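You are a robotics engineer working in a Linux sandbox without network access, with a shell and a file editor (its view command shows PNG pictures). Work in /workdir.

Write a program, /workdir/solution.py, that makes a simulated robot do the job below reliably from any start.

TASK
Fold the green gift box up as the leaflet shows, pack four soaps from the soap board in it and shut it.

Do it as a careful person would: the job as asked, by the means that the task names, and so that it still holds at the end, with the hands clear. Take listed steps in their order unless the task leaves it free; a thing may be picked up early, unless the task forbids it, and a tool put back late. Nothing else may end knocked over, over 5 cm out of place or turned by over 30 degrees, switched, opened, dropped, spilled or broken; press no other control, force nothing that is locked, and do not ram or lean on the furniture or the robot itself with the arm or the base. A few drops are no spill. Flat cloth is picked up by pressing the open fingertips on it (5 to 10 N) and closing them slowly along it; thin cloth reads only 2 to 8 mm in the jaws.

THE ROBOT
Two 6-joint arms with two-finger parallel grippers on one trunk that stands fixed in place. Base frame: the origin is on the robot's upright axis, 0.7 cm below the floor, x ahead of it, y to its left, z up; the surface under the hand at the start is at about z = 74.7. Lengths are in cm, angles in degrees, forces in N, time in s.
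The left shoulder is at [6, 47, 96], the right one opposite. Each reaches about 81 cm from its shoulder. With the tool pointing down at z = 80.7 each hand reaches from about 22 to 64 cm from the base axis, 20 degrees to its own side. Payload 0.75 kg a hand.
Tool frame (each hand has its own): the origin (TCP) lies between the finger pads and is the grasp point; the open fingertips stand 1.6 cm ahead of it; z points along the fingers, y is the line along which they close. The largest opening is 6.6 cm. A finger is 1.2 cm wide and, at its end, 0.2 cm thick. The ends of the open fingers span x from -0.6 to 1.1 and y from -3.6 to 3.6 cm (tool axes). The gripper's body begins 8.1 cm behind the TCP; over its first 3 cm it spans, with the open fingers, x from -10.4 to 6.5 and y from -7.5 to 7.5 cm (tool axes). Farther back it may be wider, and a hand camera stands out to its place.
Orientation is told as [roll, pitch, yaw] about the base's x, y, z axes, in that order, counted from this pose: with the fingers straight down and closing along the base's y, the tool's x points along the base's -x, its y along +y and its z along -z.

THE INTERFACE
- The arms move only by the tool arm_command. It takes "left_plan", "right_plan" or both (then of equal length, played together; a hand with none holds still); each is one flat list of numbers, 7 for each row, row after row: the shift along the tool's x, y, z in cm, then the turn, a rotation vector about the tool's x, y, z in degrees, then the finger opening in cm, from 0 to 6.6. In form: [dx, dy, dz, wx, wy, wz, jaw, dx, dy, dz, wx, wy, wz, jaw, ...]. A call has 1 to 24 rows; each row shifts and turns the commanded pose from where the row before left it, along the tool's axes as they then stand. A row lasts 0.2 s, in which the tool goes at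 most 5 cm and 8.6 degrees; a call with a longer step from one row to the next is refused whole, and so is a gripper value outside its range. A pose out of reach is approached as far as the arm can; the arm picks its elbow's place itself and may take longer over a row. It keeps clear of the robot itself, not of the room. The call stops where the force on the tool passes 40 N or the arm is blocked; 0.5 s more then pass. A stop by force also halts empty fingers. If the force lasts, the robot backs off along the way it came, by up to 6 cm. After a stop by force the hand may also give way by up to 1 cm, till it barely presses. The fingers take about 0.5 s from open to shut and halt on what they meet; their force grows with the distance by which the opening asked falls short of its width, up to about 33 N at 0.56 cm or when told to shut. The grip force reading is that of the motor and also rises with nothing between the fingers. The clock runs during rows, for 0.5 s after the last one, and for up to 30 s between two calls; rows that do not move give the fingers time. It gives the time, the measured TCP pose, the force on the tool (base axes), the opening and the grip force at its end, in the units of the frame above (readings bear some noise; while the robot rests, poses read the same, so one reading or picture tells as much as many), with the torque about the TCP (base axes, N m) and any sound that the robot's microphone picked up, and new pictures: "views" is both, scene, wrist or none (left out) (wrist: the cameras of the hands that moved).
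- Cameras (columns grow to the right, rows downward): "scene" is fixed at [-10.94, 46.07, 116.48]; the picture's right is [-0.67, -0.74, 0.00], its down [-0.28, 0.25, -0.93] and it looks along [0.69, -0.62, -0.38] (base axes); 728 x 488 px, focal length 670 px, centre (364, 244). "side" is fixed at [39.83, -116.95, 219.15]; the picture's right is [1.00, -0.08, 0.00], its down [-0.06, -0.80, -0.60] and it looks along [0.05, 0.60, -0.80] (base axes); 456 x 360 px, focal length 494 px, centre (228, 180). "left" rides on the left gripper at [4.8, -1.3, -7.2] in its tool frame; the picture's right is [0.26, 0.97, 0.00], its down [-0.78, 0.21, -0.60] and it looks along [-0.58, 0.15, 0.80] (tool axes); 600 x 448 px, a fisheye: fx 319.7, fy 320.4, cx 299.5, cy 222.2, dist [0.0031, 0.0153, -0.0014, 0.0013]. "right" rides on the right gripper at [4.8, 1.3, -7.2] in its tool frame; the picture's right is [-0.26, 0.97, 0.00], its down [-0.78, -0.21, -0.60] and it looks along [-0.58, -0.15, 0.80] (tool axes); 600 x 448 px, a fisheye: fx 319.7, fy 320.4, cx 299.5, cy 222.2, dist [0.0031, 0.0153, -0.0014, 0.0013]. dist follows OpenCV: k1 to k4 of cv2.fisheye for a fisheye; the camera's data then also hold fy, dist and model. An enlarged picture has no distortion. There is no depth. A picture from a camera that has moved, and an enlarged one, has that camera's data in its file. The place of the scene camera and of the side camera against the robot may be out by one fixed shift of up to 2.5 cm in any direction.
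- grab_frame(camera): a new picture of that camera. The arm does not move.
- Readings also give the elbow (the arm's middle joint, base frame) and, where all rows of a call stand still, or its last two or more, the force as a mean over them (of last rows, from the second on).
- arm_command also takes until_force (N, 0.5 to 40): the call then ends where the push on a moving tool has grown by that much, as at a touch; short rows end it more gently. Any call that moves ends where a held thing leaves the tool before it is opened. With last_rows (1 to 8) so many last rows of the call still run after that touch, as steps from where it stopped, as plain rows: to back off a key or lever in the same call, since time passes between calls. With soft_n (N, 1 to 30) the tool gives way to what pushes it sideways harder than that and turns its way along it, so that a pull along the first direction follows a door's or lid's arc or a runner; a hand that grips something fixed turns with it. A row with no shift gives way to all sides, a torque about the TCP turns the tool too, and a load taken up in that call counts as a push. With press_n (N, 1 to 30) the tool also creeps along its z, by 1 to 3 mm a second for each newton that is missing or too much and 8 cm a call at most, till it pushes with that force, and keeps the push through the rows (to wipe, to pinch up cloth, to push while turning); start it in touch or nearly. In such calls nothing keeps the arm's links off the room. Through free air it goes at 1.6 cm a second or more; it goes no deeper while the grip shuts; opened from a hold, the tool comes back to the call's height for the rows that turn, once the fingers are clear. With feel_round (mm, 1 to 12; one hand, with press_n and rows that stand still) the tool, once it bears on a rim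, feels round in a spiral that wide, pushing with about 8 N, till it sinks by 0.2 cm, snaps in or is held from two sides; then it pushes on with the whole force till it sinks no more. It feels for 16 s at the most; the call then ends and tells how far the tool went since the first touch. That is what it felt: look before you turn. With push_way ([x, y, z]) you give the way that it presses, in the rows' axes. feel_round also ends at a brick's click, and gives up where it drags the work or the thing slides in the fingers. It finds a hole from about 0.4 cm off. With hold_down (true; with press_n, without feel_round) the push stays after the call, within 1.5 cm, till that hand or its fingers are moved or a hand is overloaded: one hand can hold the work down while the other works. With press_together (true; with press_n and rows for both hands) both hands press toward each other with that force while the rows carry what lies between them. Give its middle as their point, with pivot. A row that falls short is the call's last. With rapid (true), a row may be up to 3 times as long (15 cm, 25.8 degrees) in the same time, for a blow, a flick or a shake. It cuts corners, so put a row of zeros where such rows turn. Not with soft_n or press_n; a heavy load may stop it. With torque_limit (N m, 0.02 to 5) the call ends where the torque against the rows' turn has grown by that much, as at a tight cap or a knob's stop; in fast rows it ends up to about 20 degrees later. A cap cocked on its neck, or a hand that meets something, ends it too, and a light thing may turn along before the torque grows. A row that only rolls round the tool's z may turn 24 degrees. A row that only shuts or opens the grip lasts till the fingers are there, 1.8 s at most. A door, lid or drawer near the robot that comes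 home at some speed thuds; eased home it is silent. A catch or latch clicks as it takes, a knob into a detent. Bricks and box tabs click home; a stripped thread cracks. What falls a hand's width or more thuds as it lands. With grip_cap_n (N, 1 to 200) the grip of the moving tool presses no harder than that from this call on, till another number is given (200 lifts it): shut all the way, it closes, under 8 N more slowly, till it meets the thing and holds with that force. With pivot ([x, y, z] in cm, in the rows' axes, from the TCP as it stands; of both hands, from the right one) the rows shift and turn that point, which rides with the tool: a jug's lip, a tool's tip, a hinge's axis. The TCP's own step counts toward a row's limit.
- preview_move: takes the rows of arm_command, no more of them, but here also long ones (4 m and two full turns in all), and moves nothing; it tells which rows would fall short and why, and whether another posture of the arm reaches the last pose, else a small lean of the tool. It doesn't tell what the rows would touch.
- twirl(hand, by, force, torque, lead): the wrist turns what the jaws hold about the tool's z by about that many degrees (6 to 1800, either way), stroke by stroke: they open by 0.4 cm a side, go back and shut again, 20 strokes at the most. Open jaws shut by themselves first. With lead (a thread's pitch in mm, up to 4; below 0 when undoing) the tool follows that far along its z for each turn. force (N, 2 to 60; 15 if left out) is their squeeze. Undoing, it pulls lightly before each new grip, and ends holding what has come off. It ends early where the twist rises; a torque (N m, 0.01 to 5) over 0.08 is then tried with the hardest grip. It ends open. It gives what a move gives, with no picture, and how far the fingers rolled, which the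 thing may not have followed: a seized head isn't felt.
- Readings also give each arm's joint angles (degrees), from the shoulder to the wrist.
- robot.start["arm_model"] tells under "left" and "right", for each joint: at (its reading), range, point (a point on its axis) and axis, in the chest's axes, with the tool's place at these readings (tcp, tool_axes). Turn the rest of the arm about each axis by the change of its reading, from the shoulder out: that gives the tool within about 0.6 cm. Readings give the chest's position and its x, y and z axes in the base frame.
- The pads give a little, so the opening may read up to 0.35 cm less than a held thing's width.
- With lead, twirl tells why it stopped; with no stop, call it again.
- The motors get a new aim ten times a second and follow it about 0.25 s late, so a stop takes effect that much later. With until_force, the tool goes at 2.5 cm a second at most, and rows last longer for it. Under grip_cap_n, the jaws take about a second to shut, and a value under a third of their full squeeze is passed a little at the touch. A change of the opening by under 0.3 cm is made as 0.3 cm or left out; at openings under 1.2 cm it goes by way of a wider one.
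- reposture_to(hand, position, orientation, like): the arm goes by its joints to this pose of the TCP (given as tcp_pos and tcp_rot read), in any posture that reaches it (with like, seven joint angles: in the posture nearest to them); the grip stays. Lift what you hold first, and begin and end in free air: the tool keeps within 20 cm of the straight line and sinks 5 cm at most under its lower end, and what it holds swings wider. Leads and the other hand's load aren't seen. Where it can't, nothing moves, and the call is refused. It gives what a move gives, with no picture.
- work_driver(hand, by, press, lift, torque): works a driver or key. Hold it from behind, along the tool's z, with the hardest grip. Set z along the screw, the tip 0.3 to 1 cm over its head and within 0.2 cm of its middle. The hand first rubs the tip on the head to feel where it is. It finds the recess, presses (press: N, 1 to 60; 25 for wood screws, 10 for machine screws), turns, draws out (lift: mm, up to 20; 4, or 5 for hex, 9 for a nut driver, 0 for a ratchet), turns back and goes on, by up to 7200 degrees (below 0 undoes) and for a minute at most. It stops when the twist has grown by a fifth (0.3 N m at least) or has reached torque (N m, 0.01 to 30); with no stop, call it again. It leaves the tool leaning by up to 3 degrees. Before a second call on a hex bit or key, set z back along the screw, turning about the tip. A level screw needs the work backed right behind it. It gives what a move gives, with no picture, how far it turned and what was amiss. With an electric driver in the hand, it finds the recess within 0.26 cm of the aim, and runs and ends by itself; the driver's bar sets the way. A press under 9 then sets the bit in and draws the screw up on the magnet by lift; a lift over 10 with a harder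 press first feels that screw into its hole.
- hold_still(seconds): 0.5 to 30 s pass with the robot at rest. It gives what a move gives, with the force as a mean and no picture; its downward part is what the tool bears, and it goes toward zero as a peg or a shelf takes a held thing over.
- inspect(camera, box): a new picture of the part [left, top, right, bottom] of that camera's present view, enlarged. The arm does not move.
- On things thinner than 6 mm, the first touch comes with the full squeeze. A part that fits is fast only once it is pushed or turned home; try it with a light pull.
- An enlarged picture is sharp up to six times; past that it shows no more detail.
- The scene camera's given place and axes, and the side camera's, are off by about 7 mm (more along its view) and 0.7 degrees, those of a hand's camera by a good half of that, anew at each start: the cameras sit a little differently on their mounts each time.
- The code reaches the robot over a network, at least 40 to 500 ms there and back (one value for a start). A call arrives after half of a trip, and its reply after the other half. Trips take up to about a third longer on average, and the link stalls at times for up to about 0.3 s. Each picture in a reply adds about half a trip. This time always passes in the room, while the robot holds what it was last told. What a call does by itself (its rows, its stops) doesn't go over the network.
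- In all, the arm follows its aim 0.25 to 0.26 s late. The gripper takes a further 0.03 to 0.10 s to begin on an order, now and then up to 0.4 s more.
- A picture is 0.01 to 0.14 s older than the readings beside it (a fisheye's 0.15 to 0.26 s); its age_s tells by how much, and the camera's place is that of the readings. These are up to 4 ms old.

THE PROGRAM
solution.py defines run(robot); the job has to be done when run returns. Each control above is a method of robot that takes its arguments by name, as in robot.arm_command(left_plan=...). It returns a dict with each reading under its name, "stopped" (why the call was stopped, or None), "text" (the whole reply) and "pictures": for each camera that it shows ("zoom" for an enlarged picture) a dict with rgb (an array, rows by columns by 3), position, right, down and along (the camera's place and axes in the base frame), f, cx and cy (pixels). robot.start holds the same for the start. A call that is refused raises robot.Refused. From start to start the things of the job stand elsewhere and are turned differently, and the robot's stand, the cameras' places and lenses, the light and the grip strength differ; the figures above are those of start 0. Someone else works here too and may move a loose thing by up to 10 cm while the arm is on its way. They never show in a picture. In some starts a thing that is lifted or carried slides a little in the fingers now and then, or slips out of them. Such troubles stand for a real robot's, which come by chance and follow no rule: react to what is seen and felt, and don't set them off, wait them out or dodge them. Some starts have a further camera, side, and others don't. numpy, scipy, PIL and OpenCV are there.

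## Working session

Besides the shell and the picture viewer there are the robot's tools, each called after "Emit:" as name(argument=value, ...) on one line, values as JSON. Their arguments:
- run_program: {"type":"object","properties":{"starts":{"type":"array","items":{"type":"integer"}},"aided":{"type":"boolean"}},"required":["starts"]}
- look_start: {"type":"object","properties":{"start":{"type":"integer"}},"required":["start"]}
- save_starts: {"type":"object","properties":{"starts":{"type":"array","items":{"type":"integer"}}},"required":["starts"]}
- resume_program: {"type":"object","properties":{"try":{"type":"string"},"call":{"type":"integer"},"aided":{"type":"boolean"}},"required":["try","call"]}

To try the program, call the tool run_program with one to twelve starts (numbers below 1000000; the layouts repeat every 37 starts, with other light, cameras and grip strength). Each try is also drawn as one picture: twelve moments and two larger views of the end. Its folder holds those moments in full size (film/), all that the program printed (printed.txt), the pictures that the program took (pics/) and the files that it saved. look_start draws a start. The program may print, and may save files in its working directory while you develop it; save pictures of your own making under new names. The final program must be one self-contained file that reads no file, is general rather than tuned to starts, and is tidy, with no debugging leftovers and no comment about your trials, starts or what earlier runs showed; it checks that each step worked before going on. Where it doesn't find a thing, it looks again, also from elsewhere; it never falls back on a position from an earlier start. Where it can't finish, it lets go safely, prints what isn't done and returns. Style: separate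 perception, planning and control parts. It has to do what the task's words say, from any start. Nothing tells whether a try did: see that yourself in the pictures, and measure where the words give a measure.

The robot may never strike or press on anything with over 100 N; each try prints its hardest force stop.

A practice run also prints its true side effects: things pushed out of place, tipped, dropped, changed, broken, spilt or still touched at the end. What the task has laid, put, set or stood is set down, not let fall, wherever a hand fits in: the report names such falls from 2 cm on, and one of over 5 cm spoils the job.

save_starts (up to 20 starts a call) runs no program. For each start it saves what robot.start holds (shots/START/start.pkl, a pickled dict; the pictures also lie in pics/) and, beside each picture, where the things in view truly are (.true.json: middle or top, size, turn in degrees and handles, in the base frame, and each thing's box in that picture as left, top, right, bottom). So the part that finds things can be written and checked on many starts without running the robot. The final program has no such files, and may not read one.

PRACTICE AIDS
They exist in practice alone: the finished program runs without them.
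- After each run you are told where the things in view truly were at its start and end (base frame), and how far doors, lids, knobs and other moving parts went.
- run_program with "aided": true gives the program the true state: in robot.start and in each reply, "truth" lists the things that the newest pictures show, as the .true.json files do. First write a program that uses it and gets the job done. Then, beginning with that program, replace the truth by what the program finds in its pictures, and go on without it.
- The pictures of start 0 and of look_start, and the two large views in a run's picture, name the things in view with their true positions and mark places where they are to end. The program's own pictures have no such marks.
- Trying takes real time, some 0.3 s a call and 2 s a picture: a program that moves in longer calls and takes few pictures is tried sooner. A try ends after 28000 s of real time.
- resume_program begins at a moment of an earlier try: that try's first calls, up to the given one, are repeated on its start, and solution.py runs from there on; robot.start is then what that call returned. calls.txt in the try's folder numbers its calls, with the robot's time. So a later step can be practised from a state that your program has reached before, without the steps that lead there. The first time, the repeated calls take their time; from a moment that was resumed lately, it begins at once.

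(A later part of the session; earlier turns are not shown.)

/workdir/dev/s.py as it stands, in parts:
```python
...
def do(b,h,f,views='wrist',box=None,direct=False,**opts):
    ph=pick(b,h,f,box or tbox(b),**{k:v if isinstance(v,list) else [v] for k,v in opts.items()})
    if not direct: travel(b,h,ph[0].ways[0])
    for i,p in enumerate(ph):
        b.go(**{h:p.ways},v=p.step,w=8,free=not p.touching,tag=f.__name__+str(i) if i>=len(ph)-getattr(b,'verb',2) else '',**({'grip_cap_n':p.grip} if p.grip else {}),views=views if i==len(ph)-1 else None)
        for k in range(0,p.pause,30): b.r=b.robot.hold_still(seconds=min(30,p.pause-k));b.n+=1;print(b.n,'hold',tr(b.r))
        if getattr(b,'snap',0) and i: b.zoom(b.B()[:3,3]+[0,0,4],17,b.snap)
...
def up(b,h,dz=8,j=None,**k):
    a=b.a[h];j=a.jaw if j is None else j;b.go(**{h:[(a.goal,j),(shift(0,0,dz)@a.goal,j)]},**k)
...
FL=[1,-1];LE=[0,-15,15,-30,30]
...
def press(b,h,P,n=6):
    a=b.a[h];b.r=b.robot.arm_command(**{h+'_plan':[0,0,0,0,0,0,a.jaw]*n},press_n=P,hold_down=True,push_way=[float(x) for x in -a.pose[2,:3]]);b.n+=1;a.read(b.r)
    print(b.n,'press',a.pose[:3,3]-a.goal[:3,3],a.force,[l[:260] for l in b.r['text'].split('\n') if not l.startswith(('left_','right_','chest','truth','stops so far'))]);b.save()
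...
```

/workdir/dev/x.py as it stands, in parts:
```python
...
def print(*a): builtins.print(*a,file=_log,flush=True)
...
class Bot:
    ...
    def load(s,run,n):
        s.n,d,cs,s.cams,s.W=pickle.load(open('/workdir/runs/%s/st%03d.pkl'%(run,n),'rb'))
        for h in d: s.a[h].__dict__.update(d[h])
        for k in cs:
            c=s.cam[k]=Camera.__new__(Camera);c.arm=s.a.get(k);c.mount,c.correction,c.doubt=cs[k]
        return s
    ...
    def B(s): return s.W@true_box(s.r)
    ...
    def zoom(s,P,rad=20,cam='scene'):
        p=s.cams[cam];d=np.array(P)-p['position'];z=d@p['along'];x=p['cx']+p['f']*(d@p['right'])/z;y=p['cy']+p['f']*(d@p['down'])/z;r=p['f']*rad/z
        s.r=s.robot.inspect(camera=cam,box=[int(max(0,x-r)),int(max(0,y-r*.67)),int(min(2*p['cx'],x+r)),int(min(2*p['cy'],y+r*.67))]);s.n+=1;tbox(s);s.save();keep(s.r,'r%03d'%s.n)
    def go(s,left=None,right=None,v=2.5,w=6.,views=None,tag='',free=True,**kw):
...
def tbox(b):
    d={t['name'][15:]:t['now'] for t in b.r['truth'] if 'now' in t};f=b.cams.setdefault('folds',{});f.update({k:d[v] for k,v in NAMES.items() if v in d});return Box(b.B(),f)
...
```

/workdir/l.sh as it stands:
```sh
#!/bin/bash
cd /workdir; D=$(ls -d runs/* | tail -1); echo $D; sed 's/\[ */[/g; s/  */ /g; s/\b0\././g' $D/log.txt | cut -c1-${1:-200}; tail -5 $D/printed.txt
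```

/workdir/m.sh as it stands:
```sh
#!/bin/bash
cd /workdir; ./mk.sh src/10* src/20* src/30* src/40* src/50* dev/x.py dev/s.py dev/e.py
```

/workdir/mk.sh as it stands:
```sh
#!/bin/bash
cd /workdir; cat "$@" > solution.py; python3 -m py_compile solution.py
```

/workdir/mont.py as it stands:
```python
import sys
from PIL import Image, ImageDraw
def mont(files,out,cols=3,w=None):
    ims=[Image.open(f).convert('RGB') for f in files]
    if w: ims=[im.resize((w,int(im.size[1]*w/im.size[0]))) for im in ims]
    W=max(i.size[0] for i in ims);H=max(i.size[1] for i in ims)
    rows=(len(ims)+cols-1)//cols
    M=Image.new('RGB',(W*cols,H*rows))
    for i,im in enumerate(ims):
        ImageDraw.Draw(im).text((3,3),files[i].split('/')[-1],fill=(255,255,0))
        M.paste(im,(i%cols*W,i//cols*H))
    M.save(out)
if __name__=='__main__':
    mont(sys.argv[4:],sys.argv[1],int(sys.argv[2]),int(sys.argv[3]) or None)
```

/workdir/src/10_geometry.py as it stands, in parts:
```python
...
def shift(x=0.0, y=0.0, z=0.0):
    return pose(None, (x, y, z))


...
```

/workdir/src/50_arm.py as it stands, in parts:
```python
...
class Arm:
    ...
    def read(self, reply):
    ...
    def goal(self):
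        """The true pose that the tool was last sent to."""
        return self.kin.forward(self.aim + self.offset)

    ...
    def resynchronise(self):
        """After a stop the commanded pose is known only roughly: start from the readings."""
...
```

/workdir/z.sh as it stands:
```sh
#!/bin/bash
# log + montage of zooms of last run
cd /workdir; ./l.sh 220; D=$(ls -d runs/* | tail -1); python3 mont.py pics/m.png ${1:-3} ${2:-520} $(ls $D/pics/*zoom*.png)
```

```bash
cd /workdir; cat dev/s.py; ls runs | tail -20; du -sh runs; df -h . | tail -1
```

```text
def pick(b,h,f,box,**opts):
    a=b.a[h];room=Room(box.frame[2,3]-.15,[]);best=None;pts=box.placed(np.eye(4)).surface(1.2)
    o=b.a['left' if h=='right' else 'right'];op=apply(inverse(box.frame)@o.pose,np.vstack([(S.corners[:,None]*k+S.corners*(1-k)).reshape(-1,3) for S in HOUSING for k in (.25,.5)]))
    for vals in product(*opts.values()):
        k=dict(zip(opts,vals));cost,ph=f(box.placed(np.eye(4)),**k);W=[w for p in ph for w in p.ways]
        P=box.frame@np.array([w.pose for w in W]);sp=room.spare(a.kin,P,np.array([w.jaw for w in W])).min()
        if np.abs(np.diff(a.kin.postures(P)[0],axis=0)).max()>150: sp=-9
        if best and min(sp,2)-cost<=best[0]: continue
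        sp=min(sp,3*min(hand_distance(w.pose,w.jaw,pts,False) for w in W),min(hand_distance(w.pose,w.jaw,op) for w in W[1:])-1);sc=min(sp,2)-cost
        if not best or sc>best[0]: best=sc,sp,k,ph
    print('PICK',f.__name__,round(best[1],1),*best[2].values())
    if best[1]<getattr(b,"least",0): raise SystemExit
    return [p._replace(ways=[moved(box.frame,w) for w in p.ways]) for p in best[3]]
def travel(b,h,w,top=13):
    a=b.a[h];z=b.B()[2,3]+top;A=shift(z=max(0,z-a.goal[2,3]))@a.goal;B=shift(z=max(0,z-w.pose[2,3]))@w.pose
    q0,q1=a.kin.solve(A),a.kin.solve(B);n=int(max(abs(q1-q0).max()/7,separation(A,B)[0]/4))+1;ws=[]
    for k in np.linspace(0,1,n+1):
        T=a.kin.forward(q0+(q1-q0)*k);ws.append((shift(z=max(0,z-T[2,3]))@T,a.jaw+(w.jaw-a.jaw)*k))
    b.go(**{h:ws+[w]},v=4,w=8)
def do(b,h,f,views='wrist',box=None,direct=False,**opts):
    ph=pick(b,h,f,box or tbox(b),**{k:v if isinstance(v,list) else [v] for k,v in opts.items()})
    if not direct: travel(b,h,ph[0].ways[0])
    for i,p in enumerate(ph):
        b.go(**{h:p.ways},v=p.step,w=8,free=not p.touching,tag=f.__name__+str(i) if i>=len(ph)-getattr(b,'verb',2) else '',**({'grip_cap_n':p.grip} if p.grip else {}),views=views if i==len(ph)-1 else None)
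        for k in range(0,p.pause,30): b.r=b.robot.hold_still(seconds=min(30,p.pause-k));b.n+=1;print(b.n,'hold',tr(b.r))
        if getattr(b,'snap',0) and i: b.zoom(b.B()[:3,3]+[0,0,4],17,b.snap)
def lift(box,name,flip,along=0,lean=0,width=None,top=172,hold=0):
    p=PANELS[name];w=width or ((p.corners-p.pivot[:2])@p.outward[:2]).max();th=box.folds[name]+(box.folds['inner'] if name=='top' else 0)
    n=p.outward;H=p.pivot+p.axis*along+[0,0,.1];first=th<5;R0=turn(n*lean)@upright(flip*n)
    d0=max(5.8-w*cosd(th),(6.6-w*cosd(th))/2);d=min(d0+(.5 if th>55 else 0),.3 if name=='inner' else w-.6);t0,t1,P,cap=(-2.4,32,22,9) if first else (-1,44,12,5)
    h=w*sind(th-t0)-d*sind(t0);rel=lambda t:np.degrees(np.arcsin(min(1,(h+d*sind(t))/w)));gap=lambda t:min(6.6,w*cosd(rel(t))+d*cosd(t))
    Q=lambda t,j,dz=0,f=0,sq=0,d=d:touch(turn(p.axis*t)@R0,H-n*d+EZ*(dz+.6*abs(sind(lean))),-flip,j,-EZ*f,sq)
    if th>40: t0=1
    ph=[Phase([Q(t0,6.6,9,d=min(d,d0-.5*(th>25))),Q(t0,6.6,max(1.2,h-1.5),d=min(d,d0-.5*(th>25))),Q(t0,6.6,.9)],touching=False),Phase([Q(t0,6.6),Q(t0,6.6,0,P)])]
    if th<40:
        ph+=[Phase([Q(t0,gap(t0),0,P),Q(t0,gap(t0),0,P,.8)],grip=cap),Phase([Q(t,gap(t),0,P,1) for t in np.linspace(t0,t1,8)[1:]])]
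    else: ph+=[Phase([Q(t,min(6.6,gap(t)+.2),0,P) for t in np.linspace(t0,t1,8)],grip=8)]
    if rel(t1)>48 and top>135:
        e=180-min(top,132+np.degrees(np.arcsin(.7*d/w)));g=(d*sind(e)-.15)/sind(t1+e)
        ph+=[Phase([Q(t1,g+.8,0,8),Q(t1,g,0,8),Q(t1,g,0,8)],.3,20,pause=hold)]
    ph+=[Phase([Q(t1,min(6.6,gap(t1)+.4),0,6),Q(t1-15,6.6,0,6),Q(5,6.6,0,6),Q(5,6.6,.3)],.5),Phase([Q(5,6.6,7,d=d-.3)])]
    return abs(lean)/20+abs(along)/10,ph
def pin(box,p,lean,head,spin=0,P=12,jaw=0):
    R=leaning([cosd(head),sind(head),0],lean)@turn(EZ*(head+spin))@DOWN;Q=lambda dz,f=0:touch(R,np.add(p,[0,0,.25+dz]),0,jaw,-EZ*f)
    return lean/100,[Phase([Q(9),Q(1.5)],touching=False),Phase([Q(0),Q(0,P)])]
def up(b,h,dz=8,j=None,**k):
    a=b.a[h];j=a.jaw if j is None else j;b.go(**{h:[(a.goal,j),(shift(0,0,dz)@a.goal,j)]},**k)
def ear(box,s,t,flip,lean=0,top=140,up=88):
    name=('ear',s,t);t0=box.folds[name];s0=box.folds['side',s]
    def Q(th,j):
        z=-s*EX;y=flip*EZ;T=box.folded({name:th,('side',s):max(s0,min(up,s0+(th-t0)/3))}).poses[name];R=box.folded({name:th,('side',s):max(s0,min(up,s0+14+(th-t0)/3))}).poses[name][:3,:3]
        return touch(R@turn(EZ*lean*s*t)@np.c_[np.cross(y,z),y,z],apply(T,[s*12.6,t*11.3,0]),0,j)
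    o=Q(91,2.5)
    return abs(lean)/20,[Phase([withdrawn(Q(t0,3),7),Q(t0,3)],touching=False),Phase([Q(t0,0)],grip=15),Phase([Q(th,0) for th in np.linspace(t0,top,int((top-t0)/7))],pause=6),Phase([Q(th,0) for th in np.linspace(top,91,9)]+[o,o,withdrawn(o,7)])]
def unfold(box,name,flip,to,along=0,lean=0):
    p=PANELS[name];t0=box.folds[name]
    def Q(th,j): 
        return touch(turn(p.axis*(max(th,t0+18)-90))@turn(p.outward*lean)@upright(flip*p.outward),apply(box.folded({name:th}).poses[name],p.pivot+p.axis*along+p.outward*3.3),0,j)
    o=Q(85,2.5)
    return abs(lean)/20,[Phase([withdrawn(Q(t0,3),7),Q(t0,3)],touching=False),Phase([Q(t0,0)],grip=15),Phase([Q(th,0) for th in np.linspace(t0,to,int((to-t0)/7))]),Phase([Q(th,0) for th in np.linspace(to,85,7)]+[o,o,withdrawn(o,7)])]
FL=[1,-1];LE=[0,-15,15,-30,30]
def fold(b,name,goal,**k):
    for i in range(6):
        do(b,'right',lift,name=name,flip=FL,lean=LE,**k)
        f=tbox(b).folds
        if f[name]+(f['inner'] if name=='top' else 0)>goal: return
def roll(box,flip,lean=42,side=0,u=-5,start=None,end=80):
    R=leaning(EY,lean)@turn(EY*-side)@upright(flip*EY)
    Q=lambda v,z,j=0:touch(R,np.array([u,v,z]),-flip,j)
    beta=box.folds['top']+box.folds['inner'];v0=13.67+6.3*cosd(beta)+1
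    arc=[Q(FRONT_Y+r*cosd(e),r*sind(e),j) for r,e,j in zip(np.linspace(7.4,8.2,12),np.linspace(8,113,12),[0,0,0,0,0,1,2,3,4,5,5.5,5.5])]
    over=[Q(FRONT_Y-3.7*sind(a),WALL+.2+3.7*cosd(a),(3.7*sind(a)+.3)/cosd(lean)) for a in np.linspace(start or 70,end,4)]
    if start: return 0,[Phase(over,1)]
    return side/20,[Phase([Q(v0+1,9),Q(v0,1)],touching=False),Phase(arc[:4],1),Phase(arc[4:8],1),Phase(arc[8:],1),Phase(over,1)]
def tuck(box,flip,part,lean=0,side=0,u=5,a0=105):
    def Q(a,dz=0,ex=0,sq=0):
        l=lean*(180-a)/(180-a0);R=leaning(EY,l)@turn(EY*-side)@upright(flip*EY);v=7.34-4.1*sind(a)
        return touch(R,np.array([u,v,WALL+.15+4.1*cosd(a)+dz]),-flip,min(6.6,(8.3-v)/cosd(l)+ex),squeeze=sq)
    o=Q(180);o=o._replace(jaw=3)
    if part==0: return abs(side)/20,[Phase([Q(a0,8,1.5),Q(a0,1.5,1.5)],touching=False),Phase([Q(a0,0,1.5),Q(a0+12,0,1.5),Q(a0+15)],1)]
    return abs(side)/20,[Phase([Q(a) for a in np.linspace(a0+15,160,5)],.6,40),Phase([Q(170),Q(180),Q(180,sq=1),Q(180,sq=1)],.6),Phase([o,o,raised(o,8)])]
def straddle(box,s,flip,v=-3.5,lean=0,P=18):
    n=s*EX;R=turn(EY*-s*6)@leaning(-EY,lean)@upright(flip*n);d=2.6
    Q=lambda j,dz=0,f=0,sq=0:touch(R,n*(SIDE_X-d)+[0,v,.1+dz+.6*sind(abs(lean))],-flip,j,-EZ*f,sq)
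    return abs(lean)/20,[Phase([Q(5.5,9),Q(5.5,1.2)],touching=False),Phase([Q(5.5),Q(5.5,0,P)]),Phase([Q(d+.15,0,P),Q(d+.15,0,P,.6),Q(d+.15,0,P,.6)],.3,5)]
def tipof(b,h,f):
    a=b.a[h];return apply(inverse(b.B())@a.pose,[.25,f*a.gap/2,TIP])
def over(box,flip,lean=42,u=-6,a0=65,a1=120,c=8.7):
    R=leaning(EY,lean)@upright(flip*EY)
    Q=lambda a:touch(R,np.array([u,c-3.7*sind(a),6.1+3.7*cosd(a)]),-flip,(8.6-c+3.7*sind(a))/cosd(lean),-EZ*min(10,(a-60)/3))
    return 0,[Phase([Q(a) for a in np.linspace(a0,a1,4)],.6)]
def tuck2(box,flip,a,lean,u=5,dz=0,F=12,sq=0,ex=0):
    R=leaning(EY,lean)@upright(flip*EY);v=7.6-4.4*sind(a)
    return 0,[Phase([touch(R,np.array([u,v,6+4.4*cosd(a)+dz]),-flip,min(6.6,(8.35-v)/cosd(lean)+ex),-EZ*F*sind(a),sq)]*2,.5,40)]
def home(box,flip,a0,a1,u=-6,F=25,sq=0):
    def Q(a):
        lean=min(42,(180-a)*.7);R=leaning(EY,lean)@upright(flip*EY);v=np.interp(a,[120,180],[8.3,7.35])-3.8*sind(a)
        return touch(R,np.array([u,v,6+3.8*cosd(a)]),-flip,(8.35-v)/cosd(lean),-EZ*(5+F*sind(a)),sq)
    return 0,[Phase([Q(a) for a in [*np.linspace(a0,a1,4),a1]],.5,40)]
def roll2(box,flip,lean=42,u=-6):
    R=leaning(EY,lean)@upright(flip*EY)
    Q=lambda v,z,j=0,F=np.zeros(3):touch(R,np.array([u,v,z]),-flip,j,F)
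    beta=box.folds['top']+box.folds['inner'];v0=13.67+6.3*cosd(beta)+1
    arc=[Q(FRONT_Y+r*cosd(e),r*sind(e),j,4*np.array([0,-sind(e),cosd(e)])) for r,e,j in zip(np.linspace(7.4,8.2,12),np.linspace(8,108,12),[0,0,0,0,0,1,2,3,4,4.6,4.6,4.6])]
    return 0,[Phase([Q(v0+1,9),Q(v0,1)],touching=False),Phase(arc[:4],1),Phase(arc[4:8],1),Phase(arc[8:10],1),Phase(arc[10:],1)]
def unlean(box,flip,l0,l1,u=-6,jaw=4.25):
    Q=lambda l:touch(leaning(EY,l)@upright(flip*EY),np.array([u,8.45,2.]),flip,jaw,-EZ*7)
    return 0,[Phase([Q(l) for l in (*np.linspace(l0,l1,3),l1)],.6)]
def flatten(box,name,flip,along=0,lean=0,top=174):
    p=PANELS[name];n=p.outward;H=p.pivot+p.axis*along+[0,0,.1];R0=turn(n*lean)@upright(flip*n);d=5.1
    Q=lambda t,j,dz=0,f=0:touch(turn(p.axis*t)@R0,H-n*d+EZ*(dz+.6*abs(sind(lean))),-flip,j,-EZ*f)
    def S(a,f=8):
        x,z=d+3.2*cosd(a),3.2*sind(a);return Q(atand(z,x),np.hypot(x,z),0,f)
    return abs(lean)/20+abs(along)/10,[Phase([Q(1,6.6,9),Q(1,6.6,1)],touching=False),Phase([Q(1,6.6),Q(1,6.6,0,8),Q(25,6.6,0,8)]+[S(a) for a in (105,120,135,150,162)]+[S(top,14)]*2,.5,20,pause=6),Phase([S(a,4) for a in (top,150,120,100)]+[Q(25,6.6),Q(5,6.6,.5),Q(5,6.6,7)],1)]
def backup(box,s,flip,l0=-15,top=56):
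    def Q(a,j=0,f=0): return touch(leaning(EY,l0+a*.6)@leaning(-s*EX,14)@upright(flip*EX),apply(box.folded({'back':a}).poses['lid'],[s*(WING_X-.4),-22.3,2.4]),0,j,f*np.array([0,sind(a-20),cosd(a-20)]))
    o=Q(32,4.5)
    return abs(l0+15)/40,[Phase([withdrawn(Q(0,5),7),Q(0,5)],touching=False),Phase([Q(0)],grip=7)]+[Phase([Q(a,0,4) for a in np.linspace(a0,a0+top/2,5)],1.5) for a0 in (0,top/2)]+[Phase([Q(a) for a in np.linspace(top,32,4)]+[o,o,withdrawn(o,8)])]
def shut(box,spin,states,r=13,first=False,P=0):
    def Q(hb,hl,dz=0): return touch(leaning(EY,np.interp(hb+hl,[90,170],[-45,-20]))@turn(EZ*spin)@DOWN,apply(box.folded({'back':hb,'lid':hl}).poses['lid'],[0,-13.67-r,-.35-dz]),0,0,-EZ*P)
    return 0,([Phase([moved(shift(0,-6,12),Q(*states[0],2)),moved(shift(0,-6,0),Q(*states[0],2))],touching=False)] if first else [])+[Phase([Q(*s) for s in states],1.2)]
def press(b,h,P,n=6):
    a=b.a[h];b.r=b.robot.arm_command(**{h+'_plan':[0,0,0,0,0,0,a.jaw]*n},press_n=P,hold_down=True,push_way=[float(x) for x in -a.pose[2,:3]]);b.n+=1;a.read(b.r)
    print(b.n,'press',a.pose[:3,3]-a.goal[:3,3],a.force,[l[:260] for l in b.r['text'].split('\n') if not l.startswith(('left_','right_','chest','truth','stops so far'))]);b.save()
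def unfold(box,name,flip,to):
    p=PANELS[name];t0=box.folds[name]
    def Q(th,j): return touch(turn(p.axis*(th-90))@upright(flip*p.outward),apply(box.folded({name:th}).poses[name],p.pivot+p.outward*2.6),0,j)
    o=Q(to,1.5)
    return 0,[Phase([withdrawn(Q(t0,5),7),Q(t0,5)],touching=False),Phase([Q(t0,0)],grip=15),Phase([Q(th,0) for th in np.linspace(t0,to,7)]+[o,o,withdrawn(o,7)])]
def steer(box,spin,states,r=2.4,first=False,F=0):
    def Q(hl,fl,dz=0,f=0): return touch(leaning(EY,45)@turn(EZ*spin)@DOWN,apply(box.folded({'back':89,'lid':hl,'flap':fl}).poses['flap'],[0,FLAP_Y-r,-.4-dz]),0,0,f*np.array([0,-1,-.3]))
    return 0,([Phase([Q(*states[0],6),Q(*states[0],2)],touching=False)] if first else [])+[Phase([Q(*s,0,F) for s in states],.6)]
033_start4
034_start4
035_start4
036_start4
037_start4
038_start4
039_start4
040_start4
041_start4
042_start4
043_start4
044_start4
045_start4
046_start4
047_start4
048_start4
049_start4
050_start4
051_start4
052_start4
553M	runs
/dev/vda        252G  2.3G   79G   3% /
```

View /workdir/start0/pics/000_scene.png

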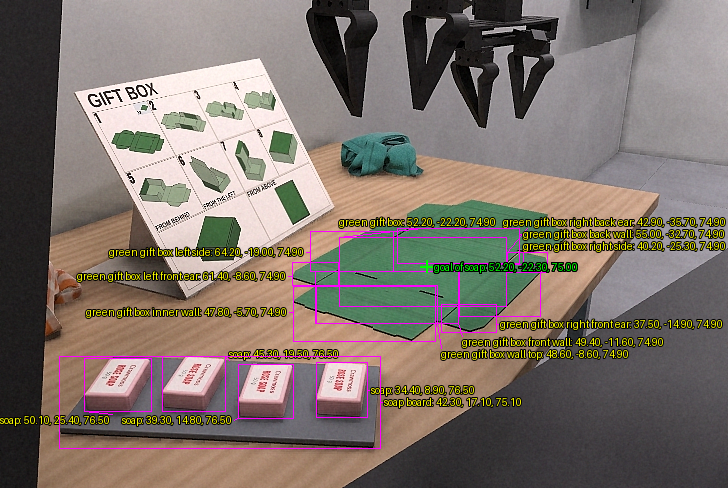

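```bash
cd /workdir; ls pics; cat runs/052_start4/log.txt | cut -c1-200; ls runs/052_start4; cat runs/049_start4/log.txt | cut -c1-200
```

```text
layouts.png
m.png
m_scene.png
m_side.png
PICK unfold 4.0 flap -1 55
394 unfold2 r e [-0.1 -0.2 -0.2] F [ 0  0 -4] gap 1.5 0.0 box[40.9, -11.2, 74.9] 2.0 t0 bw=0 l_=0 lbe=79 lf=82 llw=91 ls=89 rbe=70 rlw=100 rs=89
PICK pin 4.0 (-3, 7.9, 5.5) 40 90 0 15
397 pin1 l e [-0.4  0.5 -0.2] F [2 0 1] gap 0.0 0.0 fw=89 iw=89 lfe=89 rfe=89 wt=90
PICK ear 4.0 1 -1 1 0 152
402 hold box[41.5, -11.3, 75.0] -1.0 t0 lbe=145
403 ear3 r e [-0.1 -0.2 -0.5] F [ 0  0 -4] gap 2.5 0.1 box[41.5, -11.2, 74.9] 0.0 t0 lbe=87
PICK ear 3.1 -1 -1 1 -15 152
408 hold box[41.2, -11.3, 75.2] 0.0 t2 fw=90 iw=92 rbe=138 rs=88 wt=86
409 ear3 r e [-0.1 -0.1  0.1] F [ 1  0 -5] gap 2.52 0.1 box[41.1, -11.1, 74.9] 1.0 t0 fw=89 rbe=86 rs=89
411 more l e [-0.5  0.5 -0.2] F [ 3 -2 10] gap 0.0 0.3 
PICK backup 3.9 1 1 -15
417 backup4 r e [ 0.  -0.4 -0.1] F [ 1  0 -3] gap 4.5 0.1 
PICK shut -7.3 0 [(-0.1, 0), (35, 0), (50, 0), (65, 0), (80, 0), (89, 10), (89, 25), (89, 40), (89, 48)] True
calls.txt
film
film.png
log.txt
pics
printed.txt
r394.pkl
r403.pkl
r409.pkl
r417.pkl
solution.py
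st391.pkl
st392.pkl
st393.pkl
st394.pkl
st395.pkl
st396.pkl
st397.pkl
st398.pkl
st399.pkl
st400.pkl
st401.pkl
st403.pkl
st404.pkl
st405.pkl
st406.pkl
st407.pkl
st409.pkl
st410.pkl
st411.pkl
st412.pkl
st413.pkl
st414.pkl
st415.pkl
st416.pkl
st417.pkl
st418.pkl
PICK pin 4.0 (-3, 7.9, 5.5) 40 90 0 15
394 pin1 l e [-0.3  0.4  0. ] F [ 2 -1  2] gap 0.0 5.7 box[41.3, -10.0, 74.9] 1.0 t0 bw=0 fw=89 iw=89 l_=0 lbe=79 ls=89 rbe=70 rlw=100 rs=89 wt=90
PICK ear 3.9 1 -1 1 0 152
399 hold box[41.7, -9.8, 75.0] -1.0 t0 lbe=144 llw=91 wt=89
400 ear3 r e [-0.2 -0.2 -0.4] F [-1  1 -4] gap 2.5 0.1 box[41.6, -9.8, 74.9] -1.0 t0 lbe=86 lfe=89
PICK ear 3.4 -1 -1 1 -15 152
405 hold box[41.1, -9.9, 75.1] 0.0 t1 iw=92 rbe=138 rs=88 wt=86
406 ear3 r e [0.1 0.  0.2] F [ 1  1 -4] gap 2.52 0.1 box[41.2, -9.7, 74.9] 1.0 t0 rbe=86 rfe=89 rs=89
PICK pin 0.0 (-4, -1, 0) 20 110 90 20
413 pin1 l e [-0.3  0.3 -0.1] F [  5 -11  10] gap 0.0 6.0 
PICK backup 3.8 1 1 -15
417 backup2 r e [-0.   0.1 -0.2] F [ 0 -1 -7] gap 0.38 7.3 bw=24 l_=5 lf=101 llw=100
418 backup3 r e [-0.2  0.3  0.4] F [-8 -8 -4] gap 0.42 8.9 box[41.3, -9.6, 75.1] 1.0 t1 bw=56 l_=-1 llw=101 rbe=87
419 backup4 r e [-0.1 -0.1 -0.2] F [ 0 -1 -5] gap 4.5 0.0 box[41.2, -9.6, 74.9] 1.0 t0 bw=14 llw=91 rbe=86

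PICK shut 4.0 0 [(14.0, 0), (35, 0), (50, 0), (65, 0)] True
423 shut1 r e [-0.1 -0.4 -0.2] F [ 1 -1 -5] gap 0.0 0.1 box[41.3, -9.3, 74.9] 2.0 t0 bw=56 l_=8 rbe=87
PICK shut 4.0 0 [(65, 0), (80, 0), (89, 10)]
424 shut0 r e [-0.1 -0.1 -0.2] F [-6 -4  0] gap 0.0 0.1 bw=87 l_=9 rbe=89
PICK shut 2.4 0 [(89, 10), (89, 20), (89, 30)]
  !! ['the left wrist leant on something, up to 12 N']
425 shut0 r e [ 0.7 -1.3  0.3] F [ -6 -16   6] gap 0.0 0.1 box[41.5, -8.9, 74.9] 5.0 t0 bw=90 l_=18 lf=100 rbe=90
  !! ['the left wrist leant on something, up to 11 N']
429 away l e [ 0.2 -0.1  0.9] F [ 6 -3  1] gap 6.6 0.1 box[35.5, 36.1, 83.1] 154.0 t46 bw=37 l_=3 lf=76 rbe=87
PICK shut -42.7 0 [(89, 30), (88, 45), (87, 60)]
```

```bash
cd /workdir; sed -n '/^def run/,$p' runs/050_start4/solution.py; cat runs/050_start4/log.txt | cut -c1-260; sed -n '/^def run/,$p' runs/051_start4/solution.py; cat runs/051_start4/log.txt | cut -c1-200;  sed -n '/^def run/,$p' runs/049_start4/solution.py
```

```text
def run(robot):
    b=Bot(robot).load('049_start4',424);b.quiet=1;b.verb=1;b.least=-2;box=tbox(b)
    S=lambda st,**k:do(b,'right',shut,spin=0,states=[st],box=box,views=None,direct=True,**k)
    S([(89,10),(70,0),(55,0)]);b.go(left=[(b.a['left'].goal,0),(b.a['left'].goal@shift(z=-10),0)],tag='out')
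    do(b,'left',pin,p=[(0,7.9,5.5)],lean=[40],head=[90],spin=[0,180],P=0,views=None);press(b,'left',15)
    S([(55,0),(70,0),(89,10),(89,20),(89,30)]);S([(89,30),(89,45),(89,60)]);b.zoom(b.B()[:3,3]+[0,0,8],20)
    S([(89,68)]*2);a=b.a['left'];b.go(left=[(shift(0,3,4)@a.goal,0),(shift(0,12,8)@a.goal,0)],tag='away',free=False);box=tbox(b)
    for st in ((89,74),(89,80),(89,85),(90,90)): S([st,st])
    b.zoom(b.B()[:3,3]+[0,0,5],18)
    for P in (8,16): S([(90,90)]*3,P=P)
    up(b,'right',10,tag='off');b.zoom(b.B()[:3,3]+[0,0,5],18)
PICK shut 4.0 0 [(89, 10), (70, 0), (55, 0)]
425 shut0 r e [-0.1 -0.1 -0.2] F [0 1 1] gap 0.0 0.0 box[41.3, -9.3, 74.9] 2.0 t0 bw=53 fw=89 iw=92 l_=3 lf=101 llw=91 rbe=87 rlw=100 rs=89 wt=86
426 out l e [ 0.3 -0.   0.8] F [  7 -11   0] gap 0.0 5.5 
PICK pin 4.0 (0, 7.9, 5.5) 40 90 0 0
431 pin1 l e [ 0.3 -0.2  1.3] F [1 0 3] gap 0.0 6.5 box[41.3, -9.2, 74.9] 2.0 t0 l_=2 ls=89
432 press [ 0.51 -0.64  0.13] [-6.1  6.9 16.4] ['clock: 1474.5', "left joints allow a turn about the tool's z of: [270.0, -80.0]"]
PICK shut 4.0 0 [(55, 0), (70, 0), (89, 10), (89, 20), (89, 30)]
433 shut0 r e [ 0.1 -0.3 -0.1] F [-6 -6  0] gap 0.0 0.1 box[41.4, -9.4, 74.9] 2.0 t0 bw=90 fw=90 l_=26
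PICK shut -1.5 0 [(89, 30), (89, 45), (89, 60)]
434 shut0 r e [ 0.1 -0.3 -0. ] F [-5 -6  1] gap 0.0 0.1 l_=57
PICK shut -2.7 0 [(89, 68), (89, 68)]
def run(robot):
    b=Bot(robot).load('050_start4',434);b.quiet=1;b.verb=1;b.least=-2;box=tbox(b)
    S=lambda st,**k:do(b,'right',shut,spin=0,states=[st],box=box,views=None,direct=True,**k)
    a=b.a['left'];b.go(left=[(shift(0,1,3)@a.goal,0),(shift(0,16,8)@a.goal,0)],tag='away',free=False);box=tbox(b)
    for st in ((89,68),(89,74),(89,80),(89,85),(90,90)): S([st,st])
    b.zoom(b.B()[:3,3]+[0,0,5],18)
    for P in (8,16): S([(90,90)]*3,P=P)
    up(b,'right',10,tag='off');b.r=robot.hold_still(seconds=10);b.n+=1;print(tr(b.r));b.zoom(b.B()[:3,3]+[0,0,5],18)
435 away l e [ 0.2 -0.2 -2.2] F [ 6 -4 -2] gap 0.0 5.8 box[41.4, -8.8, 74.9] 2.0 t0 bw=90 fw=89 iw=92 l_=55 lbe=90 lf=101 ls=89 rlw=100 rs=89 wt=86
PICK shut 4.0 0 [(89, 68), (89, 68)]
436 shut0 r e [-0.  -0.3 -0.1] F [-5 -8  0] gap 0.0 0.1 box[41.5, -8.4, 74.9] 2.0 t0 l_=64
PICK shut 4.0 0 [(89, 74), (89, 74)]
437 shut0 r e [-0.  -0.2  0. ] F [-6 -8  1] gap 0.0 0.0 box[41.5, -8.3, 74.9] 2.0 t0 l_=70
PICK shut 4.0 0 [(89, 80), (89, 80)]
438 shut0 r e [-0.1 -0.2  0. ] F [-6 -8  2] gap 0.0 0.0 l_=76 rbe=90
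PICK shut 4.0 0 [(89, 85), (89, 85)]
439 shut0 r e [-0.  0.  0.] F [-8 -9  2] gap 0.0 0.0 box[41.5, -8.1, 74.9] 2.0 t0 l_=81
PICK shut 1.4 0 [(90, 90), (90, 90)]
440 shut0 r e [0.  0.1 0.2] F [2 0 3] gap 0.0 0.1 box[41.6, -8.0, 74.9] 2.0 t0 l_=87
PICK shut 1.4 0 [(90, 90), (90, 90), (90, 90)] 8
442 shut0 r e [-0.4 -0.3 -0.9] F [-2 -2  2] gap 0.0 0.1 box[41.2, -8.3, 74.9] 2.0 t0 l_=92 llw=91
PICK shut 1.4 0 [(90, 90), (90, 90), (90, 90)] 16
443 shut0 r e [-0.4 -0.4 -0.9] F [-1 -3  8] gap 0.0 0.1 box[41.2, -8.4, 74.9] 2.0 t0
444 off r e [-0.2 -0.2 -0.5] F [ 0  0 -3] gap 0.0 0.0 box[41.2, -8.2, 74.9] 2.0 t0 l_=55
l_=53
def run(robot):
    b=Bot(robot).load('044_start4',390);b.quiet=1;b.verb=1;b.least=-4;b.go(right=(shift(0,-12,8)@b.a['right'].goal,3))
    do(b,'left',pin,p=[(-3,7.9,5.5)],lean=[40],head=[90,110],spin=[0,180,90,-90],P=15,views=None)
    for s in FL: do(b,'right',ear,s=s,t=-1,flip=FL,lean=LE,top=152)
    b.go(right=(shift(0,-18,8)@b.a['right'].goal,3));up(b,'left',5)
    do(b,'left',pin,p=[(-4,-1,0)],lean=[20],head=[90,110],spin=[0,180,90,-90],P=20,views=None);b.verb=3
    do(b,'right',backup,s=1,flip=FL,l0=[-15,-25])
    b.zoom(b.B()[:3,3]+[0,-8,8],25)
    print(tr(b.r));box=tbox(b);hb=box.folds['back'];a=b.a['right'];b.go(right=[(shift(z=8)@a.goal,0)]);b.verb=1
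    S=lambda st,**k:do(b,'right',shut,spin=0,states=[st],box=box,views=None,direct=True,**k)
    S([(hb,0),(35,0),(50,0),(65,0)],first=True);S([(65,0),(80,0),(89,10)]);S([(89,10),(89,20),(89,30)]);b.zoom(b.B()[:3,3]+[0,0,8],22)
    up(b,'left',2);b.go(left=[(b.a['left'].goal@shift(z=-9),0),b.park('left')],tag='away');box=tbox(b)
    S([(89,30),(88,45),(87,60)])
    for st in ((85,70),(85,78),(87,84),(90,90)): S([st,st])
    b.zoom(b.B()[:3,3]+[0,0,5],18)
    for P in (8,16): S([(90,90)]*3,P=P)
    up(b,'right',10,tag='off');b.zoom(b.B()[:3,3]+[0,0,5],18)
```

```bash
cd /workdir; cat > dev/e.py <<'EOF'
def run(robot):
    b=Bot(robot).load('052_start4',409);b.quiet=1;b.verb=1;b.least=-6
    b.go(right=(shift(0,-18,8)@b.a['right'].goal,3));up(b,'left',5)
    do(b,'left',pin,p=[(-4,-1,0)],lean=[20],head=[90,110],spin=[0,180,90,-90],P=20,views=None)
    do(b,'right',backup,s=1,flip=FL,l0=[-15,-25])
    box=tbox(b);hb=box.folds['back'];a=b.a['right'];b.go(right=[(shift(z=8)@a.goal,0)])
    S=lambda st,**k:do(b,'right',shut,spin=0,states=[st],box=box,views=None,direct=True,**k)
    S([(hb,0),(35,0),(50,0),(65,0)],first=True);S([(65,0),(80,0),(89,10)])
    S([(89,10),(70,0),(55,0)]);b.go(left=[(b.a['left'].goal,0),(b.a['left'].goal@shift(z=-10),0)],tag='out')
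    do(b,'left',pin,p=[(0,7.9,5.5)],lean=[40],head=[90],spin=[0,180],P=0,views=None);press(b,'left',15);b.a['left'].resynchronise()
    S([(55,0),(70,0),(89,10),(89,20),(89,30)]);S([(89,30),(89,45),(89,58)])
    a=b.a['left'];b.go(left=[(shift(0,1,4)@a.goal,0),(shift(0,16,9)@a.goal,0)],tag='away');box=tbox(b);b.zoom(b.B()[:3,3]+[0,0,7],18)
    T=lambda st,**k:do(b,'left',steer,spin=0,states=[st],box=box,views=None,direct=True,**k)
    T([(55,82),(62,88),(62,88)],first=True)
    a=b.a['right'];b.go(right=[(shift(0,-6,4)@a.goal,0)],tag='off');box=tbox(b);b.zoom(b.B()[:3,3]+[0,0,7],18)
    do(b,'right',pin,p=[(0,-7.5,5.8)],lean=[20],head=[-90],spin=[90,-90],P=25,views=None)
    T([(66,92)]*2,F=7);T([(68,104)]*2,F=12);b.zoom(b.B()[:3,3]+[0,0,5],18);T([(73,104),(79,104),(79,104)],F=12)
    a=b.a['left'];b.go(left=[(a.goal,0),(shift(0,4,1)@a.goal,0),(shift(0,12,8)@a.goal,0)],tag='away');up(b,'right',6,tag='up');b.zoom(b.B()[:3,3]+[0,0,5],18)
EOF
./m.sh
```

```text
(no output)
```

Emit:
resume_program(try="052_start4", call=409, aided=true)

```text
start 4: the program ran to its end; ended at 1429 s after 12 calls; force stops 0; side effects: gift box is still touched; picture: runs/053_start4/film.png
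truly, at the start (base frame, cm): green gift box middle [42.7, -7.5, 74.9], turned 177.0 degrees; soap middle [38.5, 33.1, 76.6], turned -148.0 degrees; green gift box inside top [42.7, -7.6, 75.1], turned 177.0 degrees; soap middle [47.3, 20.7, 76.6], turned -147.0 degrees; soap middle [42.3, 26.4, 76.6], turned -144.0 degrees; soap middle [33.5, 38.8, 76.6], turned -143.0 degrees; green gift box right front ear middle [30.9, 4.0, 74.9], turned to -0.0 degrees (shut 90.0, open 0.0); green gift box right side middle [30.3, -6.8, 74.9], turned to 0.0 degrees (shut 90.0, open 0.0); green gift box front wall middle [43.3, 3.4, 74.9], turned to -0.0 degrees (shut 90.0, open 0.0); green gift box wall top middle [43.5, 6.5, 74.9], turned to -0.0 degrees (shut 90.0, open 0.0); green gift box inner wall middle [43.7, 9.6, 74.9], turned to -0.0 degrees (shut 90.0, open 0.0); green gift box right back ear middle [29.7, -17.5, 74.9], turned to 0.0 degrees (shut 90.0, open 0.0); green gift box back wall middle [42.0, -18.4, 74.9], turned to -0.0 degrees (shut 90.0, open 0.0); green gift box left front ear middle [55.7, 2.5, 74.9], turned to -0.0 degrees (shut 90.0, open 0.0); green gift box left side middle [55.1, -8.2, 74.9], turned to 0.0 degrees (shut 90.0, open 0.0); soap board middle [40.4, 29.7, 75.2], turned -145.0 degrees
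truly, at the end (base frame, cm): green gift box middle [41.1, -11.1, 74.9], turned -179.0 degrees; soap middle [38.5, 33.1, 76.6], turned -148.0 degrees; green gift box inside top [41.1, -11.3, 75.1], turned -179.0 degrees; soap middle [47.3, 20.7, 76.6], turned -147.0 degrees; soap middle [42.3, 26.4, 76.6], turned -144.0 degrees; soap middle [33.5, 38.8, 76.6], turned -143.0 degrees; green gift box right side middle [31.4, -11.3, 77.7], turned to 89.0 degrees (shut 90.0, open 0.0); green gift box right back ear middle [34.5, -19.2, 77.7], turned to 86.8 degrees (shut 90.0, open 0.0); green gift box inner wall middle [41.0, -3.6, 77.7], turned to 92.3 degrees (shut 90.0, open 0.0); green gift box front wall middle [41.0, -2.9, 77.7], turned to 89.5 degrees (shut 90.0, open 0.0); green gift box wall top middle [41.0, -3.3, 80.4], turned to 86.9 degrees (shut 90.0, open 0.0); green gift box back wall middle [41.4, -22.0, 74.9], turned to 0.1 degrees (shut 90.0, open 0.0); green gift box left back ear middle [48.1, -18.9, 77.7], turned to 87.1 degrees (shut 90.0, open 0.0); green gift box left side middle [50.8, -10.9, 77.7], turned to 89.2 degrees (shut 90.0, open 0.0); green gift box lid middle [41.6, -32.4, 74.9], turned to -0.1 degrees (shut 90.0, open 0.0); green gift box right lid wing middle [32.8, -32.9, 77.0], turned to 100.7 degrees (shut 90.0, open 0.0)
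truly, parts that move: green gift box right front ear turns from 90 (shut) to 0 (open) degrees: -0 at the start, -0 to 89.6 on the way, 89.6 at the end; green gift box right side turns from 90 (shut) to 0 (open) degrees: 0 at the start, 0 to 89.4 on the way, 89 at the end; green gift box front wall turns from 90 (shut) to 0 (open) degrees: -0 at the start, -0 to 90.3 on the way, 89.5 at the end; green gift box wall top turns from 90 (shut) to 0 (open) degrees: -0 at the start, -0 to 90.2 on the way, 86.9 at the end; green gift box inner wall turns from 90 (shut) to 0 (open) degrees: -0 at the start, -0 to 92.3 on the way, 92.3 at the end; green gift box right back ear turns from 90 (shut) to 0 (open) degrees: 0 at the start, 0 to 138.9 on the way, 86.8 at the end; green gift box back wall turns from 90 (shut) to 0 (open) degrees: -0 at the start, -0.2 to 0.1 on the way, 0.1 at the end; green gift box left front ear turns from 90 (shut) to 0 (open) degrees: -0 at the start, -0 to -0 on the way, -0 at the end
```

```bash
cd /workdir; ./z.sh 2 520
```

```text
runs/053_start4
PICK pin -1.0 (-4, -1, 0) 20 110 0 20
414 pin1 l e [-.1 .2 . ] F [-6 11 11] gap .0 .2 box[41.1, -11.1, 74.9] 1.0 t0 bw=0 fw=89 iw=92 lbe=87 ls=89 rbe=86 rfe=89 rlw=100 rs=89 wt=86
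PICK backup 3.9 1 1 -15
420 backup4 r e [. -. -.3] F [0 0 -4] gap 4.5 .0 l_=0 llw=91
PICK shut -7.0 0 [(.1, 0), (35, 0), (50, 0), (65, 0)] Truels: cannot access 'runs/053_start4/pics/*zoom*.png': No such file or directory
Traceback (most recent call last):
  File "/workdir/mont.py", line 14, in <module>
    mont(sys.argv[4:],sys.argv[1],int(sys.argv[2]),int(sys.argv[3]) or None)
    ~~~~^^^^^^^^^^^^^^^^^^^^^^^^^^^^^^^^^^^^^^^^^^^^^^^^^^^^^^^^^^^^^^^^^^^^
  File "/workdir/mont.py", line 6, in mont
    W=max(i.size[0] for i in ims);H=max(i.size[1] for i in ims)
ValueError: max() iterable argument is empty
```

```bash
cd /workdir; tail -9 runs/053_start4/calls.txt | cut -c1-330; echo; sed -n '/^41[4-9]/p' runs/049_start4/calls.txt | cut -c1-330; diff runs/049_start4/solution.py runs/053_start4/solution.py | cut -c1-200 | head -30; ls runs/053_start4/pics | tail -3
```

```text
413 1407.8 s arm_command
414 1409.3 s arm_command
415 1414.3 s arm_command
416 1416.1 s arm_command
417 1417.8 s arm_command
418 1420.6 s arm_command
419 1423.5 s arm_command
420 1426.9 s arm_command
421 1429.0 s arm_command

414 1416.4 s arm_command
415 1418.4 s arm_command
416 1422.4 s arm_command
417 1425.4 s arm_command
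418 1428.2 s arm_command
419 1431.4 s arm_command
888c888
<     def Q(hb,hl,dz=0): return touch(leaning(EY,np.interp(hb+hl,[90,170],[-45,0]))@turn(EZ*spin)@DOWN,apply(box.folded({'back':hb,'lid':hl}).poses['lid'],[0,-13.67-r,-.35-dz]),0,0,-EZ*P)
---
>     def Q(hb,hl,dz=0): return touch(leaning(EY,np.interp(hb+hl,[90,170],[-45,-20]))@turn(EZ*spin)@DOWN,apply(box.folded({'back':hb,'lid':hl}).poses['lid'],[0,-13.67-r,-.35-dz]),0,0,-EZ*P)
889a890,900
> def press(b,h,P,n=6):
>     a=b.a[h];b.r=b.robot.arm_command(**{h+'_plan':[0,0,0,0,0,0,a.jaw]*n},press_n=P,hold_down=True,push_way=[float(x) for x in -a.pose[2,:3]]);b.n+=1;a.read(b.r)
>     print(b.n,'press',a.pose[:3,3]-a.goal[:3,3],a.force,[l[:260] for l in b.r['text'].split('\n') if not l.startswith(('left_','right_','chest','truth','stops so far'))]);b.save()
> def unfold(box,name,flip,to):
>     p=PANELS[name];t0=box.folds[name]
>     def Q(th,j): return touch(turn(p.axis*(th-90))@upright(flip*p.outward),apply(box.folded({name:th}).poses[name],p.pivot+p.outward*2.6),0,j)
>     o=Q(to,1.5)
>     return 0,[Phase([withdrawn(Q(t0,5),7),Q(t0,5)],touching=False),Phase([Q(t0,0)],grip=15),Phase([Q(th,0) for th in np.linspace(t0,to,7)]+[o,o,withdrawn(o,7)])]
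> def steer(box,spin,states,r=2.4,first=False,F=0):
>     def Q(hl,fl,dz=0,f=0): return touch(leaning(EY,45)@turn(EZ*spin)@DOWN,apply(box.folded({'back':89,'lid':hl,'flap':fl}).poses['flap'],[0,FLAP_Y-r,-.4-dz]),0,0,f*np.array([0,-1,-.3]))
>     return 0,([Phase([Q(*states[0],6),Q(*states[0],2)],touching=False)] if first else [])+[Phase([Q(*s,0,F) for s in states],.6)]
891,893c902
<     b=Bot(robot).load('044_start4',390);b.quiet=1;b.verb=1;b.least=-4;b.go(right=(shift(0,-12,8)@b.a['right'].goal,3))
<     do(b,'left',pin,p=[(-3,7.9,5.5)],lean=[40],head=[90,110],spin=[0,180,90,-90],P=15,views=None)
<     for s in FL: do(b,'right',ear,s=s,t=-1,flip=FL,lean=LE,top=152)
---
>     b=Bot(robot).load('052_start4',409);b.quiet=1;b.verb=1;b.least=-6
895c904
<     do(b,'left',pin,p=[(-4,-1,0)],lean=[20],head=[90,110],spin=[0,180,90,-90],P=20,views=None);b.verb=3
---
>     do(b,'left',pin,p=[(-4,-1,0)],lean=[20],head=[90,110],spin=[0,180,90,-90],P=20,views=None)
897,898c906
<     b.zoom(b.B()[:3,3]+[0,-8,8],25)
<     print(tr(b.r));box=tbox(b);hb=box.folds['back'];a=b.a['right'];b.go(right=[(shift(z=8)@a.goal,0)]);b.verb=1
---
484_right.png
495_right.json
495_right.png
```

```bash
cd /workdir; python3 - <<'EOF'
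s=open('dev/s.py').read()
s=s.replace("""    for i,p in enumerate(ph):
        b.go(""","""    for i,p in enumerate(ph):
        if len(p.ways)==1 and p.grip:
            a=b.a[h];a.jaw=p.ways[0].jaw;b.r=b.robot.arm_command(**{h+'_plan':[0,0,0,0,0,0,a.jaw]},grip_cap_n=p.grip);b.n+=1;a.read(b.r);print(b.n,'grip',a.gap,b.r[h+'_finger_force']);continue
        b.go(""")
open('dev/s.py','w').write(s)
s=open('dev/e.py').read()
s=s.replace("load('052_start4',409)","load('053_start4',414)").replace("""    b.go(right=(shift(0,-18,8)@b.a['right'].goal,3));up(b,'left',5)
    do(b,'left',pin,p=[(-4,-1,0)],lean=[20],head=[90,110],spin=[0,180,90,-90],P=20,views=None)
""","")
open('dev/e.py','w').write(s)
EOF
./m.sh
```

```text
(no output)
```

Emit:
resume_program(try="053_start4", call=414, aided=true)

```text
start 4: the program ran to its end; ended at 1502 s after 35 calls; force stops 0; side effects: gift box lid is still touched; picture: runs/054_start4/film.png
truly, at the start (base frame, cm): green gift box middle [42.7, -7.5, 74.9], turned 177.0 degrees; soap middle [38.5, 33.1, 76.6], turned -148.0 degrees; green gift box inside top [42.7, -7.6, 75.1], turned 177.0 degrees; soap middle [47.3, 20.7, 76.6], turned -147.0 degrees; soap middle [42.3, 26.4, 76.6], turned -144.0 degrees; soap middle [33.5, 38.8, 76.6], turned -143.0 degrees; green gift box right front ear middle [30.9, 4.0, 74.9], turned to -0.0 degrees (shut 90.0, open 0.0); green gift box right side middle [30.3, -6.8, 74.9], turned to 0.0 degrees (shut 90.0, open 0.0); green gift box front wall middle [43.3, 3.4, 74.9], turned to -0.0 degrees (shut 90.0, open 0.0); green gift box wall top middle [43.5, 6.5, 74.9], turned to -0.0 degrees (shut 90.0, open 0.0); green gift box inner wall middle [43.7, 9.6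, 74.9], turned to -0.0 degrees (shut 90.0, open 0.0); green gift box right back ear middle [29.7, -17.5, 74.9], turned to 0.0 degrees (shut 90.0, open 0.0); green gift box back wall middle [42.0, -18.4, 74.9], turned to -0.0 degrees (shut 90.0, open 0.0); green gift box left front ear middle [55.7, 2.5, 74.9], turned to -0.0 degrees (shut 90.0, open 0.0); green gift box left side middle [55.1, -8.2, 74.9], turned to 0.0 degrees (shut 90.0, open 0.0); soap board middle [40.4, 29.7, 75.2], turned -145.0 degrees
truly, at the end (base frame, cm): green gift box middle [41.4, -3.3, 74.9], turned 180.0 degrees; soap middle [38.5, 33.1, 76.6], turned -148.0 degrees; green gift box inside top [41.4, -3.4, 75.1], turned 180.0 degrees; soap middle [47.3, 20.7, 76.6], turned -147.0 degrees; soap middle [42.3, 26.4, 76.6], turned -144.0 degrees; soap middle [33.5, 38.8, 76.6], turned -143.0 degrees; green gift box lid middle [41.3, -15.4, 87.0], turned to 29.9 degrees (shut 90.0, open 0.0); green gift box lid flap middle [41.3, -13.8, 94.5], turned to 99.1 degrees (shut 90.0, open 0.0); green gift box right lid wing middle [32.5, -13.3, 87.6], turned to 100.4 degrees (shut 90.0, open 0.0); green gift box left lid wing middle [50.5, -13.3, 87.6], turned to 91.3 degrees (shut 90.0, open 0.0); green gift box wall top middle [41.4, 4.6, 80.4], turned to 86.7 degrees (shut 90.0, open 0.0); green gift box back wall middle [41.3, -13.0, 77.2], turned to 54.4 degrees (shut 90.0, open 0.0); green gift box front wall middle [41.4, 4.9, 77.7], turned to 89.5 degrees (shut 90.0, open 0.0); green gift box inner wall middle [41.4, 4.2, 77.8], turned to 92.5 degrees (shut 90.0, open 0.0); green gift box left back ear middle [48.1, -11.3, 77.7], turned to 87.2 degrees (shut 90.0, open 0.0); green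 gift box right back ear middle [34.6, -11.2, 77.7], turned to 86.9 degrees (shut 90.0, open 0.0)
truly, parts that move: green gift box right front ear turns from 90 (shut) to 0 (open) degrees: -0 at the start, -0 to -0 on the way, -0 at the end; green gift box right side turns from 90 (shut) to 0 (open) degrees: 0 at the start, 0 to 89.1 on the way, 89.1 at the end; green gift box front wall turns from 90 (shut) to 0 (open) degrees: -0 at the start, -0 to 90.5 on the way, 89.5 at the end; green gift box wall top turns from 90 (shut) to 0 (open) degrees: -0 at the start, -0 to 86.9 on the way, 86.7 at the end; green gift box inner wall turns from 90 (shut) to 0 (open) degrees: -0 at the start, -0 to 92.5 on the way, 92.5 at the end; green gift box right back ear turns from 90 (shut) to 0 (open) degrees: 0 at the start, 0 to 89.4 on the way, 86.9 at the end; green gift box back wall turns from 90 (shut) to 0 (open) degrees: -0 at the start, -0.1 to 90.5 on the way, 54.4 at the end; green gift box left front ear turns from 90 (shut) to 0 (open) degrees: -0 at the start, -0 to -0 on the way, -0 at the end
```

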